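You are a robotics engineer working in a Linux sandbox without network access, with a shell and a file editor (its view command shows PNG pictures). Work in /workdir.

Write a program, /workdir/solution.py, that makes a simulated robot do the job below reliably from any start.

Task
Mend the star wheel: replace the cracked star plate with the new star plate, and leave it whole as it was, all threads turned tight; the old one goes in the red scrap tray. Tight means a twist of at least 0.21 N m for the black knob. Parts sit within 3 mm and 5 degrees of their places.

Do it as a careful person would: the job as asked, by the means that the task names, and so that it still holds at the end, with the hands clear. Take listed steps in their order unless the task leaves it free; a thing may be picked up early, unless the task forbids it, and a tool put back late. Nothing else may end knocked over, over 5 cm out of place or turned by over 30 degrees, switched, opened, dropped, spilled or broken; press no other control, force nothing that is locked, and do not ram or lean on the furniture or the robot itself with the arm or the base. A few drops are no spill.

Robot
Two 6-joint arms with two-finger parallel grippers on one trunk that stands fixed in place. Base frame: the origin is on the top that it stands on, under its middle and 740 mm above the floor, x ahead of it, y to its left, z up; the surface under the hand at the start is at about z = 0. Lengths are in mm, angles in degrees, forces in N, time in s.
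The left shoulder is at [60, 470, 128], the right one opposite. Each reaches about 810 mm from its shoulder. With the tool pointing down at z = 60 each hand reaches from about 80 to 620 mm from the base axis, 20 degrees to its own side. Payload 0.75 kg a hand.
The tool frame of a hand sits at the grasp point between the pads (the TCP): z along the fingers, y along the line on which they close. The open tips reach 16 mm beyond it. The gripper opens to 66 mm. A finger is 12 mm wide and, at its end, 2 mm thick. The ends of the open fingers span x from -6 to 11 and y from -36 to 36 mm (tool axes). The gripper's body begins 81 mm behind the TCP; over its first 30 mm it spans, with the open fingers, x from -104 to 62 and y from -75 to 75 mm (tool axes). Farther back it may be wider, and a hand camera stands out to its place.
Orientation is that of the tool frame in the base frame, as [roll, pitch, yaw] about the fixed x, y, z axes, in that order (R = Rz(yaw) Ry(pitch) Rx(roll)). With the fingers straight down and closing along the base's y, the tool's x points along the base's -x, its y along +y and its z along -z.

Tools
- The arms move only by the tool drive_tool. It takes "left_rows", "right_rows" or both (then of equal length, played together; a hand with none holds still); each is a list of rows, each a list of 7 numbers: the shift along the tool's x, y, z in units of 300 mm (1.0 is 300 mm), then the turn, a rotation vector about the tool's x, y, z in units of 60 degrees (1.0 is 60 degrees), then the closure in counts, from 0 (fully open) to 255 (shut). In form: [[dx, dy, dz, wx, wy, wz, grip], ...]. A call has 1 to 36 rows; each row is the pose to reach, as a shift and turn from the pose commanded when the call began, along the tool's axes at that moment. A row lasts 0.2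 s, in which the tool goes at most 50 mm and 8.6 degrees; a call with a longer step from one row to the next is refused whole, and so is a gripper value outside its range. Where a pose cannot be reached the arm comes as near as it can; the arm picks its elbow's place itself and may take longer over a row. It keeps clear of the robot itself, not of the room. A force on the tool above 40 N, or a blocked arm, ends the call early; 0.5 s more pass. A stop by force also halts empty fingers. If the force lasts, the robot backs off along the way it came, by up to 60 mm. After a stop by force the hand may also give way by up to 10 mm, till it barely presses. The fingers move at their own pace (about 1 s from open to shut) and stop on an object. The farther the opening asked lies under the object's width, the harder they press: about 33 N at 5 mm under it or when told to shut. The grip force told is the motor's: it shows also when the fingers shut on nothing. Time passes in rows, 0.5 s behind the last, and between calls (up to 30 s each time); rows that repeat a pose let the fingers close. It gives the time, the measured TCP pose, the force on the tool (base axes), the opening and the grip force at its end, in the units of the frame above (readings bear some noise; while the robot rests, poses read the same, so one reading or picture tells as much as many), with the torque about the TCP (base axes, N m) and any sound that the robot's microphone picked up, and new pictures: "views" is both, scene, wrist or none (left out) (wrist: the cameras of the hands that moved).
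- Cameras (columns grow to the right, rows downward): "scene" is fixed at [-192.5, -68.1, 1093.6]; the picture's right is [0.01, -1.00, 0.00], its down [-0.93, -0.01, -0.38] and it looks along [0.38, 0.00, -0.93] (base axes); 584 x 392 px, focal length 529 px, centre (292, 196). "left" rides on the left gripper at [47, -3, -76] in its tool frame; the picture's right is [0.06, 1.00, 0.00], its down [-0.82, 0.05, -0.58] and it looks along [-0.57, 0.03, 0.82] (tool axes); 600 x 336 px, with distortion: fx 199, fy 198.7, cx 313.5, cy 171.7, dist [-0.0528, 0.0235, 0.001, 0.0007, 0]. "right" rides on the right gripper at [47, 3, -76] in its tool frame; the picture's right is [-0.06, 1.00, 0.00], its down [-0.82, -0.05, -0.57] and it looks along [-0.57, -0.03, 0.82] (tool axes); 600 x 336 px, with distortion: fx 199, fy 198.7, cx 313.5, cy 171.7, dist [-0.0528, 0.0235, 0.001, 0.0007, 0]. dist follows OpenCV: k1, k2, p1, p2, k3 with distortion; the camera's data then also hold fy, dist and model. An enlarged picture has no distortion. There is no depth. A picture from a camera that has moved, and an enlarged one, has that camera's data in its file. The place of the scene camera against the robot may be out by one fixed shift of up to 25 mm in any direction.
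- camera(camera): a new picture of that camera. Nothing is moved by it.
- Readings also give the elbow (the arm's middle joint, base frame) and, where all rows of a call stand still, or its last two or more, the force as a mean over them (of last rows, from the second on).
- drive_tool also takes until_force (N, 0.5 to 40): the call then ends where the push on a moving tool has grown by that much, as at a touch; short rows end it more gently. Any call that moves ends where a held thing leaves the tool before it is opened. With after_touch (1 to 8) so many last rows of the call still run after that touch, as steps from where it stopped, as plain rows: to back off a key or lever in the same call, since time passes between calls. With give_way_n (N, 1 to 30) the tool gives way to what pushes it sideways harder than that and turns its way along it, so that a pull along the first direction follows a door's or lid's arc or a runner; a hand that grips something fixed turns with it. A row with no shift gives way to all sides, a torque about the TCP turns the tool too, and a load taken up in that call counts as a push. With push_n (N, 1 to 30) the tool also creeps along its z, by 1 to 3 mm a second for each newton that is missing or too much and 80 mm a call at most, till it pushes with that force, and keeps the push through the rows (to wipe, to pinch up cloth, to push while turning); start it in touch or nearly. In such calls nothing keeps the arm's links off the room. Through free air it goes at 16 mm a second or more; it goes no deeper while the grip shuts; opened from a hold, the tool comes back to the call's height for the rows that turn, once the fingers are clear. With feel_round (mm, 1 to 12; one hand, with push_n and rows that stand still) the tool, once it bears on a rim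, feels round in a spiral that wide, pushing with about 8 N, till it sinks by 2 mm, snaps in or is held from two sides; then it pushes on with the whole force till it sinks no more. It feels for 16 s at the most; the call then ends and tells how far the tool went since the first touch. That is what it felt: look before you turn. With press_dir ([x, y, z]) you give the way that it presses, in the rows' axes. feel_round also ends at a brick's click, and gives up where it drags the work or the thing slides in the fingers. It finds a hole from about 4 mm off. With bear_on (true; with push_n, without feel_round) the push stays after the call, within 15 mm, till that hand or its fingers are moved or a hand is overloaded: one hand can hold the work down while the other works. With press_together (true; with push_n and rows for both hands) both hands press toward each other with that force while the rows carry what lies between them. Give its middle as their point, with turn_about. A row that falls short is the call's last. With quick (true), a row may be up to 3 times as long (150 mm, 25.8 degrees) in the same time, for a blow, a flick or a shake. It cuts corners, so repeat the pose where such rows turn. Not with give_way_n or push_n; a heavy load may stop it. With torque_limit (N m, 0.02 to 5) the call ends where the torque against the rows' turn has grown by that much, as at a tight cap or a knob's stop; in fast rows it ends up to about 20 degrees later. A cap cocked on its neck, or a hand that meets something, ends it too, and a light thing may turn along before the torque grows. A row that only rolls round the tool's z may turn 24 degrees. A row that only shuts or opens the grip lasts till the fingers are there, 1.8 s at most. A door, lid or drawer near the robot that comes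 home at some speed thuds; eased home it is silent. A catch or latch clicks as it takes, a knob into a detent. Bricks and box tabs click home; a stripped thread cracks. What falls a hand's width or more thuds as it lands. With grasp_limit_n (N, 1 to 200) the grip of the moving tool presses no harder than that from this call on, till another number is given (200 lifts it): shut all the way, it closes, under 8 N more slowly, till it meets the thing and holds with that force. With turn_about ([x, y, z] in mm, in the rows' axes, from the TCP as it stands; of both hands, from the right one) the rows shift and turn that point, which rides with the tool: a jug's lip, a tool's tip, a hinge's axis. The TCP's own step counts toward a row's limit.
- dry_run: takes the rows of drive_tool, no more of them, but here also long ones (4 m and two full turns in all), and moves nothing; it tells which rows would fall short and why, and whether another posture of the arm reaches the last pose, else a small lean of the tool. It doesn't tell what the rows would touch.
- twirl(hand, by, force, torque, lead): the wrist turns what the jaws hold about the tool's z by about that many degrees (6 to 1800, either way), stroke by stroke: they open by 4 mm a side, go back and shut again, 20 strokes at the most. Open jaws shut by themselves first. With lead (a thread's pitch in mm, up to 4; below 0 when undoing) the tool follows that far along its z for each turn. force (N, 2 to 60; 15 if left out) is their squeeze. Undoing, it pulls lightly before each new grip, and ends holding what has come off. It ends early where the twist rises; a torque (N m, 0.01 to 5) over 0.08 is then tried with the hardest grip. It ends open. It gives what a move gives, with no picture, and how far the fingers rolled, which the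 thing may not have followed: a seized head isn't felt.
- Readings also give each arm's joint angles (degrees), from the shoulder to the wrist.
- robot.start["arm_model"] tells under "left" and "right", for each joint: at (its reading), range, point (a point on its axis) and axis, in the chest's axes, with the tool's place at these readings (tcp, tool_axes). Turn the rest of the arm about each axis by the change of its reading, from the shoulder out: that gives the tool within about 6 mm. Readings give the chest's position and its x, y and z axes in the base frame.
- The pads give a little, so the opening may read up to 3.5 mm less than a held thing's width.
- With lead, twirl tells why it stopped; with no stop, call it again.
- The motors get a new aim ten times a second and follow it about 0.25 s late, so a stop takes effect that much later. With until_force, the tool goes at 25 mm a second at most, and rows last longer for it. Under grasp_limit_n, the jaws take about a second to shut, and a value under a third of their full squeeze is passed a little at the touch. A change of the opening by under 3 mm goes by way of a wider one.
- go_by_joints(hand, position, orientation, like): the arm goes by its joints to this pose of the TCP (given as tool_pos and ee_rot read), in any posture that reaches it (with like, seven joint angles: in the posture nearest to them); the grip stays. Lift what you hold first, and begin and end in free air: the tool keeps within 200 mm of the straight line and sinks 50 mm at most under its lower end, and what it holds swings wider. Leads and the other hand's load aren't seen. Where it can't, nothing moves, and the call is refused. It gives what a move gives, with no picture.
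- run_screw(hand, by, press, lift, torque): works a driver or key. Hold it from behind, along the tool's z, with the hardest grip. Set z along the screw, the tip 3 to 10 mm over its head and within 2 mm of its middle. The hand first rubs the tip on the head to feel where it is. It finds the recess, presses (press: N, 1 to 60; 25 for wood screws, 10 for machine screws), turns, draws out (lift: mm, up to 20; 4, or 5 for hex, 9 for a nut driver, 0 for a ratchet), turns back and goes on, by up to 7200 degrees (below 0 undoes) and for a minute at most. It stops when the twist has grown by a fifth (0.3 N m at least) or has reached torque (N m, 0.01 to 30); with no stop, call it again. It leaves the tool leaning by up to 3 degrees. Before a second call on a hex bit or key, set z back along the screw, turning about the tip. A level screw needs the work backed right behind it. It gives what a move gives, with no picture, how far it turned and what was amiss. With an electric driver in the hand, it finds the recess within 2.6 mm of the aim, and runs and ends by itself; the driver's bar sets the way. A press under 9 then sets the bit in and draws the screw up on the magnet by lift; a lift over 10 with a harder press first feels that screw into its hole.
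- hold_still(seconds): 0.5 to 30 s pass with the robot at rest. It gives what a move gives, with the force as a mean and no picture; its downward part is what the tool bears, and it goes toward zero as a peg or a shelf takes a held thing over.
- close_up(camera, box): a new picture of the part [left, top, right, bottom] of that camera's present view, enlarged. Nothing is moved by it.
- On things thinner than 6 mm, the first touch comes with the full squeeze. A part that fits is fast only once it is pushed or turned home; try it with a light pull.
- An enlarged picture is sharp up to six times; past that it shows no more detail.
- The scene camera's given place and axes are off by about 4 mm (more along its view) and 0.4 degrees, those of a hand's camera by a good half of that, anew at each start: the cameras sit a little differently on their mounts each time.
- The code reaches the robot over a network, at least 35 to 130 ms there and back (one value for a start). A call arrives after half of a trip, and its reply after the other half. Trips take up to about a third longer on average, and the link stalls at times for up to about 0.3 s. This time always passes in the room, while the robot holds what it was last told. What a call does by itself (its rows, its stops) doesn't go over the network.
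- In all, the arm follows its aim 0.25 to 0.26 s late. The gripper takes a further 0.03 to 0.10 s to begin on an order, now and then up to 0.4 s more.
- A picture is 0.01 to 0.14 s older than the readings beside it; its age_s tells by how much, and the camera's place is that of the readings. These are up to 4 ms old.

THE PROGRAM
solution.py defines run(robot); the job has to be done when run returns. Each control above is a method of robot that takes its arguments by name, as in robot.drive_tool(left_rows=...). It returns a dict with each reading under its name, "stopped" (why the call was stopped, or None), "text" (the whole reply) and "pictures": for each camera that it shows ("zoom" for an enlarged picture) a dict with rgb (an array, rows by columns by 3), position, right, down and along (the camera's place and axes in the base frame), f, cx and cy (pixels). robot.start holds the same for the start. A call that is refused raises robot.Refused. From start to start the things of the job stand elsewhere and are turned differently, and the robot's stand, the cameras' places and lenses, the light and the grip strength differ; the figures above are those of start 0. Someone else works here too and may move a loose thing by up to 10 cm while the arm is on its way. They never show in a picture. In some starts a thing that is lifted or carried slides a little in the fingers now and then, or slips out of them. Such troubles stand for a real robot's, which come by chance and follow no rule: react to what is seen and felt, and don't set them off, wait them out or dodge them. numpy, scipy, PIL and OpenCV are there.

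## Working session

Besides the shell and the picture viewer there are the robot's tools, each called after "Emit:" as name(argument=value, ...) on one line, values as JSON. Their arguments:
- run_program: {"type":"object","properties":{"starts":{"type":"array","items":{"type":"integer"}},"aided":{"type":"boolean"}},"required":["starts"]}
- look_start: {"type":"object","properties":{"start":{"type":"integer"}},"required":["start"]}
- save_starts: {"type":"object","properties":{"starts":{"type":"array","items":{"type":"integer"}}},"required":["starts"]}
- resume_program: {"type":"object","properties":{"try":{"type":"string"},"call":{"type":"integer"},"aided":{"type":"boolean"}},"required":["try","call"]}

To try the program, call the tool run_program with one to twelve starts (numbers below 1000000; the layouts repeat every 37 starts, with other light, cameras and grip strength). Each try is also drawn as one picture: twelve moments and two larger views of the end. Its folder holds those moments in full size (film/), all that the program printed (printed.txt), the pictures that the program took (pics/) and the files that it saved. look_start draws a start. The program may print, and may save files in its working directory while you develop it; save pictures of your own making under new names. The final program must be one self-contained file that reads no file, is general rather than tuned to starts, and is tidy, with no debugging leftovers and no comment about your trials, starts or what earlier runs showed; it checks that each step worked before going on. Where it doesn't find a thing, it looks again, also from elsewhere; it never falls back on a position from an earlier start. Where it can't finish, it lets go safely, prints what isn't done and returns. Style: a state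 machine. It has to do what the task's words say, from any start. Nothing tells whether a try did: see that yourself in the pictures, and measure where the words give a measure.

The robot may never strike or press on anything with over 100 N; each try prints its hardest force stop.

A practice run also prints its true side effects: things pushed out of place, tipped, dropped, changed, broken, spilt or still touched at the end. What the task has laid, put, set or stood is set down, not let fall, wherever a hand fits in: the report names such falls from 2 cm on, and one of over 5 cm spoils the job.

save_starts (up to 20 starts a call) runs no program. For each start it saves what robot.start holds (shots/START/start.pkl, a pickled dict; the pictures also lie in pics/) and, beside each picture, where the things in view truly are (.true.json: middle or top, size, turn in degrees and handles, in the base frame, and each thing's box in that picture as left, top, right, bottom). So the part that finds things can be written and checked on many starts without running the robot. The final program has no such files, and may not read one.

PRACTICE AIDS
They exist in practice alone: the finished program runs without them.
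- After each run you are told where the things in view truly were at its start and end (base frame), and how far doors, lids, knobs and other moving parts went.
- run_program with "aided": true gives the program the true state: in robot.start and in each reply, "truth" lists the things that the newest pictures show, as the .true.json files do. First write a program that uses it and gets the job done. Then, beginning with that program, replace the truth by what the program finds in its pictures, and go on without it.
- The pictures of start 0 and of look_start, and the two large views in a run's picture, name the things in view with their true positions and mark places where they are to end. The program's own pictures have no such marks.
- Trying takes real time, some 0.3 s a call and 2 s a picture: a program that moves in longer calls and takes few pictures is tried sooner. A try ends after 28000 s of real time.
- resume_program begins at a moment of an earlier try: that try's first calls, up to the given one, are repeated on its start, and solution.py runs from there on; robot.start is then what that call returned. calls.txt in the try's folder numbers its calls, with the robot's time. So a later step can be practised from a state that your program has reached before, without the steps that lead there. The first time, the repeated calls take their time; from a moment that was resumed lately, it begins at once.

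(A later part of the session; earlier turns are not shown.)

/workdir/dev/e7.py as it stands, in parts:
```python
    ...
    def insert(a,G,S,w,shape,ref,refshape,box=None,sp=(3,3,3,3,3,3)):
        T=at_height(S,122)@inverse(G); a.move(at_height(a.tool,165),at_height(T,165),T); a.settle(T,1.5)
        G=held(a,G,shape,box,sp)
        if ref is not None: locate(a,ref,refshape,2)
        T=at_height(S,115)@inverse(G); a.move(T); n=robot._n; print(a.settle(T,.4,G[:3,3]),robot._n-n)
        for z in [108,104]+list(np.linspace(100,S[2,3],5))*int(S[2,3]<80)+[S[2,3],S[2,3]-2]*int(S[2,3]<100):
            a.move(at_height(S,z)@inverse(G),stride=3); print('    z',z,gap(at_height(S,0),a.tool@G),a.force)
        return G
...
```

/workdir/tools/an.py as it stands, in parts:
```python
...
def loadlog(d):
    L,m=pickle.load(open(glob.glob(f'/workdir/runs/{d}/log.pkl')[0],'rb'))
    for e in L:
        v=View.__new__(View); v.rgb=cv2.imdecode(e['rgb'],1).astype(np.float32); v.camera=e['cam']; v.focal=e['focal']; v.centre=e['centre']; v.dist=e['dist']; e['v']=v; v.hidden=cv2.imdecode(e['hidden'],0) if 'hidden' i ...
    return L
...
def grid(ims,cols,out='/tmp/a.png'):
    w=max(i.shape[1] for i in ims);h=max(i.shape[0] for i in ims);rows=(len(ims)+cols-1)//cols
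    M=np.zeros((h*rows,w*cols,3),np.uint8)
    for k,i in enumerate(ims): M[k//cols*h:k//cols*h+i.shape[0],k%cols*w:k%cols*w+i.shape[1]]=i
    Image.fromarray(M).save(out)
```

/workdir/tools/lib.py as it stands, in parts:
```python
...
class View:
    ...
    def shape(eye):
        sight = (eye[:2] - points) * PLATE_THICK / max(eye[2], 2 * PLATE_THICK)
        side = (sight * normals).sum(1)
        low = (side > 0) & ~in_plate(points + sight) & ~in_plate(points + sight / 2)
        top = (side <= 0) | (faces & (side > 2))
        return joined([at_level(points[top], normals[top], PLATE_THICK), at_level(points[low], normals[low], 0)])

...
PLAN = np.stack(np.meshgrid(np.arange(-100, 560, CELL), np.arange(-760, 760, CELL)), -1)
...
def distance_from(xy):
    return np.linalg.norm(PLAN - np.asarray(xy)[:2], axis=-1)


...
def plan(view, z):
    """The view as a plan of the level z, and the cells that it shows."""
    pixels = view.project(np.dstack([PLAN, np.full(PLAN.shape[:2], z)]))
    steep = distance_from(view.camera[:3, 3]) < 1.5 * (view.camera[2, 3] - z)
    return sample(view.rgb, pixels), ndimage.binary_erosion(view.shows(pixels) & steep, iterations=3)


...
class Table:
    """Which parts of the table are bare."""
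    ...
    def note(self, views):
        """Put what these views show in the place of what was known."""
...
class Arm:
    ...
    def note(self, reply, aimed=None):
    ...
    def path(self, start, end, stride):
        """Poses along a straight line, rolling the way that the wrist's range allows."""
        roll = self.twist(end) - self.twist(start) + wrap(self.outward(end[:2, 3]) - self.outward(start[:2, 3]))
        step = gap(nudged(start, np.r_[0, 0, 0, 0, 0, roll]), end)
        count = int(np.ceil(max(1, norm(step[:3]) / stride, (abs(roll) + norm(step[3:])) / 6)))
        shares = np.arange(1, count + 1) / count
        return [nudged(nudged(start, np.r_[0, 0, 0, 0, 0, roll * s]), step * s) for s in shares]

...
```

Emit:
run_program(starts=[1,7,10,15,17,20])

```text
start 1: the program ran to its end; ended at 85 s after 46 calls; force stops 0; side effects: none; picture: runs/015_start1/film.png
truly, at the start (base frame, mm): new star plate middle [226.0, 215.0, 29.0], turned -92.0 degrees; blue star plate middle [175.0, 50.0, 97.0], turned -90.0 degrees; black knob middle [211.0, 50.0, 113.0], turned -90.0 degrees; black knob middle [157.0, 81.0, 113.0], turned -90.0 degrees; black knob middle [157.0, 19.0, 113.0], turned -90.0 degrees; cracked star plate middle [175.0, 50.0, 55.0], turned -90.0 degrees; red scrap tray top [205.0, -240.0, 4.0], turned 180.0 degrees; star wheel leaflet middle [483.0, 72.0, 133.0], turned -84.0 degrees; plate stand middle [226.0, 215.0, 12.0], turned -112.0 degrees; red scrap tray middle [205.0, -240.0, 14.0], turned -90.0 degrees
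truly, at the end (base frame, mm): new star plate middle [226.0, 215.0, 29.0], turned -92.0 degrees; blue star plate middle [175.0, 50.0, 97.0], turned -90.0 degrees; black knob middle [211.0, 50.0, 113.0], turned -90.0 degrees; black knob middle [157.0, 81.0, 113.0], turned -90.0 degrees; black knob middle [157.0, 19.0, 113.0], turned -90.0 degrees; cracked star plate middle [175.0, 50.0, 55.0], turned -90.0 degrees; red scrap tray top [205.0, -240.0, 4.0], turned 180.0 degrees; red scrap tray middle [205.0, -240.0, 14.0], turned -90.0 degrees; masking tape middle [535.0, -450.0, 13.0], turned -90.0 degrees; plate stand middle [226.0, 215.0, 12.0], turned -112.0 degrees

start 7: the program ran to its end; ended at 84 s after 46 calls; force stops 0; side effects: none; picture: runs/015_start7/film.png
truly, at the start (base frame, mm): new star plate middle [109.0, 277.0, 29.0], turned -83.0 degrees; blue star plate middle [175.0, 50.0, 97.0], turned -90.0 degrees; black knob middle [211.0, 50.0, 113.0], turned -90.0 degrees; black knob middle [157.0, 81.0, 113.0], turned -90.0 degrees; black knob middle [157.0, 19.0, 113.0], turned -90.0 degrees; cracked star plate middle [175.0, 50.0, 55.0], turned -90.0 degrees; red scrap tray top [205.0, -240.0, 4.0], turned -180.0 degrees; star wheel leaflet middle [425.0, 113.0, 133.0], turned -83.0 degrees; plate stand middle [109.0, 277.0, 12.0], turned -103.0 degrees; masking tape middle [535.0, -450.0, 13.0], turned -90.0 degrees; red scrap tray middle [205.0, -240.0, 14.0], turned -90.0 degrees; paper towel roll middle [535.0, 580.0, 115.0], turned -90.0 degrees
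truly, at the end (base frame, mm): new star plate middle [109.0, 277.0, 29.0], turned -83.0 degrees; blue star plate middle [175.0, 50.0, 97.0], turned -90.0 degrees; black knob middle [211.0, 50.0, 113.0], turned -90.0 degrees; black knob middle [157.0, 81.0, 113.0], turned -90.0 degrees; black knob middle [157.0, 19.0, 113.0], turned -90.0 degrees; cracked star plate middle [175.0, 50.0, 55.0], turned -90.0 degrees; red scrap tray top [205.0, -240.0, 4.0], turned -180.0 degrees; paper towel roll middle [535.0, 580.0, 115.0], turned -90.0 degrees; red scrap tray middle [205.0, -240.0, 14.0], turned -90.0 degrees; plate stand middle [109.0, 277.0, 12.0], turned -103.0 degrees; masking tape middle [535.0, -450.0, 13.0], turned -90.0 degrees; star wheel leaflet middle [425.0, 113.0, 133.0], turned -83.0 degrees

start 10: the program ran to its end; ended at 84 s after 46 calls; force stops 0; side effects: none; picture: runs/015_start10/film.png
truly, at the start (base frame, mm): new star plate middle [29.0, 248.0, 29.0], turned -52.0 degrees; blue star plate middle [125.0, 100.0, 97.0], turned -90.0 degrees; black knob middle [161.0, 100.0, 113.0], turned -90.0 degrees; black knob middle [107.0, 131.0, 113.0], turned -90.0 degrees; black knob middle [107.0, 69.0, 113.0], turned -90.0 degrees; cracked star plate middle [125.0, 100.0, 55.0], turned -90.0 degrees; red scrap tray top [155.0, -190.0, 4.0], turned -180.0 degrees; paper towel roll middle [485.0, 630.0, 115.0], turned -90.0 degrees; masking tape middle [485.0, -400.0, 13.0], turned -90.0 degrees; parts bin middle [445.0, -770.0, 63.0], turned -90.0 degrees; red scrap tray middle [155.0, -190.0, 14.0], turned -90.0 degrees
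truly, at the end (base frame, mm): new star plate middle [29.0, 248.0, 29.0], turned -52.0 degrees; blue star plate middle [125.0, 100.0, 97.0], turned -90.0 degrees; black knob middle [161.0, 100.0, 113.0], turned -90.0 degrees; black knob middle [107.0, 131.0, 113.0], turned -90.0 degrees; black knob middle [107.0, 69.0, 113.0], turned -90.0 degrees; cracked star plate middle [125.0, 100.0, 55.0], turned -90.0 degrees; red scrap tray top [155.0, -190.0, 4.0], turned -180.0 degrees; paper towel roll middle [485.0, 630.0, 115.0], turned -90.0 degrees; masking tape middle [485.0, -400.0, 13.0], turned -90.0 degrees; red scrap tray middle [155.0, -190.0, 14.0], turned -90.0 degrees; parts bin middle [445.0, -770.0, 63.0], turned -90.0 degrees; plate stand middle [29.0, 248.0, 12.0], turned -72.0 degrees

start 15: the program ran to its end; ended at 83 s after 46 calls; force stops 0; side effects: none; picture: runs/015_start15/film.png
truly, at the start (base frame, mm): new star plate middle [189.0, 272.0, 29.0], turned -96.0 degrees; blue star plate middle [125.0, 100.0, 97.0], turned -90.0 degrees; black knob middle [161.0, 100.0, 113.0], turned -90.0 degrees; black knob middle [107.0, 131.0, 113.0], turned -90.0 degrees; black knob middle [107.0, 69.0, 113.0], turned -90.0 degrees; cracked star plate middle [125.0, 100.0, 55.0], turned -90.0 degrees; red scrap tray top [155.0, -190.0, 4.0], turned -180.0 degrees; plate stand middle [189.0, 272.0, 12.0], turned -116.0 degrees; masking tape middle [485.0, -400.0, 13.0], turned -90.0 degrees; paper towel roll middle [485.0, 630.0, 115.0], turned -90.0 degrees; star wheel leaflet middle [447.0, 29.0, 133.0], turned -97.0 degrees; parts bin middle [445.0, -770.0, 63.0], turned -90.0 degrees; red scrap tray middle [155.0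, -190.0, 14.0], turned -90.0 degrees
truly, at the end (base frame, mm): new star plate middle [189.0, 272.0, 29.0], turned -96.0 degrees; blue star plate middle [125.0, 100.0, 97.0], turned -90.0 degrees; black knob middle [161.0, 100.0, 113.0], turned -90.0 degrees; black knob middle [107.0, 131.0, 113.0], turned -90.0 degrees; black knob middle [107.0, 69.0, 113.0], turned -90.0 degrees; cracked star plate middle [125.0, 100.0, 55.0], turned -90.0 degrees; red scrap tray top [155.0, -190.0, 4.0], turned -180.0 degrees; paper towel roll middle [485.0, 630.0, 115.0], turned -90.0 degrees; plate stand middle [189.0, 272.0, 12.0], turned -116.0 degrees; masking tape middle [485.0, -400.0, 13.0], turned -90.0 degrees; red scrap tray middle [155.0, -190.0, 14.0], turned -90.0 degrees; parts bin middle [445.0, -770.0, 63.0], turned -90.0 degrees

start 17: the program ran to its end; ended at 87 s after 46 calls; force stops 0; side effects: none; picture: runs/015_start17/film.png
truly, at the start (base frame, mm): new star plate middle [181.0, 219.0, 29.0], turned -106.0 degrees; blue star plate middle [175.0, 50.0, 97.0], turned -90.0 degrees; black knob middle [211.0, 50.0, 113.0], turned -90.0 degrees; black knob middle [157.0, 81.0, 113.0], turned -90.0 degrees; black knob middle [157.0, 19.0, 113.0], turned -90.0 degrees; cracked star plate middle [175.0, 50.0, 55.0], turned -90.0 degrees; red scrap tray top [205.0, -240.0, 4.0], turned 180.0 degrees; star wheel leaflet middle [438.0, 113.0, 133.0], turned -81.0 degrees; plate stand middle [181.0, 219.0, 12.0], turned -126.0 degrees; red scrap tray middle [205.0, -240.0, 14.0], turned -90.0 degrees
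truly, at the end (base frame, mm): new star plate middle [181.0, 219.0, 29.0], turned -106.0 degrees; blue star plate middle [175.0, 50.0, 97.0], turned -90.0 degrees; black knob middle [211.0, 50.0, 113.0], turned -90.0 degrees; black knob middle [157.0, 81.0, 113.0], turned -90.0 degrees; black knob middle [157.0, 19.0, 113.0], turned -90.0 degrees; cracked star plate middle [175.0, 50.0, 55.0], turned -90.0 degrees; red scrap tray top [205.0, -240.0, 4.0], turned 180.0 degrees; red scrap tray middle [205.0, -240.0, 14.0], turned -90.0 degrees; masking tape middle [535.0, -450.0, 13.0], turned -90.0 degrees; plate stand middle [181.0, 219.0, 12.0], turned -126.0 degrees; star wheel leaflet middle [438.0, 113.0, 133.0], turned -81.0 degrees

start 20: the program ran to its end; ended at 87 s after 46 calls; force stops 0; side effects: none; picture: runs/015_start20/film.png
truly, at the start (base frame, mm): new star plate middle [220.0, 221.0, 29.0], turned -104.0 degrees; blue star plate middle [125.0, 100.0, 97.0], turned -90.0 degrees; black knob middle [161.0, 100.0, 113.0], turned -90.0 degrees; black knob middle [107.0, 131.0, 113.0], turned -90.0 degrees; black knob middle [107.0, 69.0, 113.0], turned -90.0 degrees; cracked star plate middle [125.0, 100.0, 55.0], turned -90.0 degrees; red scrap tray top [155.0, -190.0, 4.0], turned -180.0 degrees; paper towel roll middle [485.0, 630.0, 115.0], turned -90.0 degrees; masking tape middle [485.0, -400.0, 13.0], turned -90.0 degrees; plate stand middle [220.0, 221.0, 12.0], turned -124.0 degrees; parts bin middle [445.0, -770.0, 63.0], turned -90.0 degrees; red scrap tray middle [155.0, -190.0, 14.0], turned -90.0 degrees
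truly, at the end (base frame, mm): new star plate middle [220.0, 221.0, 29.0], turned -104.0 degrees; blue star plate middle [125.0, 100.0, 97.0], turned -90.0 degrees; black knob middle [161.0, 100.0, 113.0], turned -90.0 degrees; black knob middle [107.0, 131.0, 113.0], turned -90.0 degrees; black knob middle [107.0, 69.0, 113.0], turned -90.0 degrees; cracked star plate middle [125.0, 100.0, 55.0], turned -90.0 degrees; red scrap tray top [155.0, -190.0, 4.0], turned -180.0 degrees; masking tape middle [485.0, -400.0, 13.0], turned -90.0 degrees; plate stand middle [220.0, 221.0, 12.0], turned -124.0 degrees; red scrap tray middle [155.0, -190.0, 14.0], turned -90.0 degrees; parts bin middle [445.0, -770.0, 63.0], turned -90.0 degrees
```

```bash
cd /workdir; for d in runs/015_*; do echo $d; grep -v '^      \.' $d/out.txt | python3 -c "
import sys,re
L=sys.stdin.read().split('\n')
print(' shares',[re.search(r'\] ([\d.]+)',l).group(1)[:4] for l in L if l.startswith(('left','right'))])
print([l[:100] for l in L if l.startswith('[')][0]); print([l for l in L if l.startswith('tray')][0][:60])
N=sorted([l for l in L if l.startswith('new')],key=lambda l:-float(l.split()[-1])); print(N[0][:50],[l.split()[-1][:4] for l in N]); print([l for l in L if '!!' in l])
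"; done; grep -A6 '^\[' runs/015_start10/out.txt | cut -c1-180
cat > /tmp/t.py <<'EOF'
import sys; sys.path.insert(0,'/workdir/tools')
from an import *
ims=[]
for s in (1,7,10,15,17,20):
    L=loadlog(f'015_start{s}'); vs=[e['v'] for e in L[-10:]]
    t=Table(); t.note(vs)
    M=np.zeros(PLAN.shape[:2]+(3,)); best=np.full(PLAN.shape[:2],1e9)
    for v in vs:
        im,seen=plan(v,0); d=np.where(seen,distance_from(v.camera[:3,3]),1e9); M[d<best]=im[d<best]; best=np.minimum(best,d)
    M[t.bare]=M[t.bare]*(0.75,1,0.75)
    ims.append(M[::-1].astype(np.uint8))
grid(ims,6)
EOF
python3 /tmp/t.py
```

```text
runs/015_start1
 shares ['0.88', '0.92', '0.91', '0.90', '0.92', '0.94']
[174.71  53.32   0.17   0.3   -0.15   0.06  -2.49   0.96  -0.54  -0.9   -0.67  -0.12   3.55  -0.63  
tray [ 204. -236.    4.    0.    0.    0.] 0.983582735061645
new [226. 220.  24.   0.   0.   0.] 0.830259919166 ['0.83', '0.78', '0.62', '0.60', '0.52', '0.21', '0.20', '0.17', '0.16', '0.15']
[]
runs/015_start10
 shares ['0.9', '0.95', '0.92', '0.93', '0.91', '0.86']
[125.14 103.3    0.29  -0.06  -0.56   0.73  -0.39   0.22   0.29  -0.05  -0.53   0.05   2.13  -1.86  
tray [ 158. -184.    4.    0.    0.    0.] 0.984399080276489
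new [ 30. 250.  24.   0.   0.  39.] 0.685353040695 ['0.68', '0.36', '0.21', '0.20', '0.20', '0.20', '0.20', '0.16', '0.15', '0.10']
[]
runs/015_start15
 shares ['0.88', '0.89', '0.91', '0.95', '0.90', '0.91']
[125.47  99.99  -0.04   0.05   0.48   0.11  -1.15   0.34  -0.78   0.39   0.13   0.2   -1.17  -0.71  
tray [ 156. -190.    4.    0.    0.    0.] 0.981678009033203
new [190. 274.  24.   0.   0.  54.] 0.902694821357 ['0.90', '0.84', '0.46', '0.29', '0.29', '0.24', '0.20', '0.19', '0.19', '0.17']
[]
runs/015_start17
 shares ['0.89', '0.94', '0.94', '0.89', '0.91', '0.92']
[172.39  49.7   -0.44   1.11   0.51  -0.09  -2.55   0.13   0.22   0.23   0.21  -0.27  -1.35   1.39  
tray [ 202. -240.    4.    0.    0.    0.] 0.983129262924194
new [180. 220.  24.   0.   0.  42.] 0.867610991001 ['0.86', '0.84', '0.56', '0.35', '0.22', '0.21', '0.20', '0.19', '0.17', '0.14']
[]
runs/015_start20
 shares ['0.90', '0.93', '0.93', '0.93', '0.91', '0.93']
[126.2  100.93  -0.6    1.18   0.9   -0.46  -2.86  -0.39   3.13   0.05  -0.03  -0.37  -0.26  -0.22  
tray [ 156. -188.    4.    0.    0.    0.] 0.990929663181304
new [224. 222.  24.   0.   0.  45.] 0.813283205032 ['0.81', '0.80', '0.65', '0.59', '0.45', '0.21', '0.20', '0.20', '0.19', '0.15']
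[]
runs/015_start7
 shares ['0.88', '0.95', '0.88', '0.90', '0.87', '0.95']
[179.17  49.49  -0.16   1.57   0.84  -0.86  -4.92  -0.91   4.7    0.48   0.59  -0.44  -1.9   -1.    
tray [ 210. -240.    4.    0.    0.    0.] 0.991292476654052
new [114. 278.  24.   0.   0.   6.] 0.844309091567 ['0.84', '0.60', '0.26', '0.22', '0.20', '0.19', '0.18', '0.18', '0.16', '0.16']
[]
[125.14 103.3    0.29  -0.06  -0.56   0.73  -0.39   0.22   0.29  -0.05  -0.53   0.05   2.13  -1.86  -0.85] [[-0.2   0.08  0.   -0.35 -0.01  0.02]
 [-0.07  0.12  0.67 -0.75 -0.51 -0.  ]
 [ 0.27 -0.02 -0.58  0.48  0.12 -0.1 ]
 [ 0.06  0.34  0.39 -0.39  1.7  -0.55]
 [ 0.31 -0.31  0.22 -0.26  0.13  0.39]
 [-0.38 -0.22 -0.68  1.71 -1.01  0.2 ]]
      . 26 56.9 r [ 269.87 -484.05  249.33] tw 4 ln 0.5 w 65.9 F [3.5, 0.5, 1.2] -0.01
```

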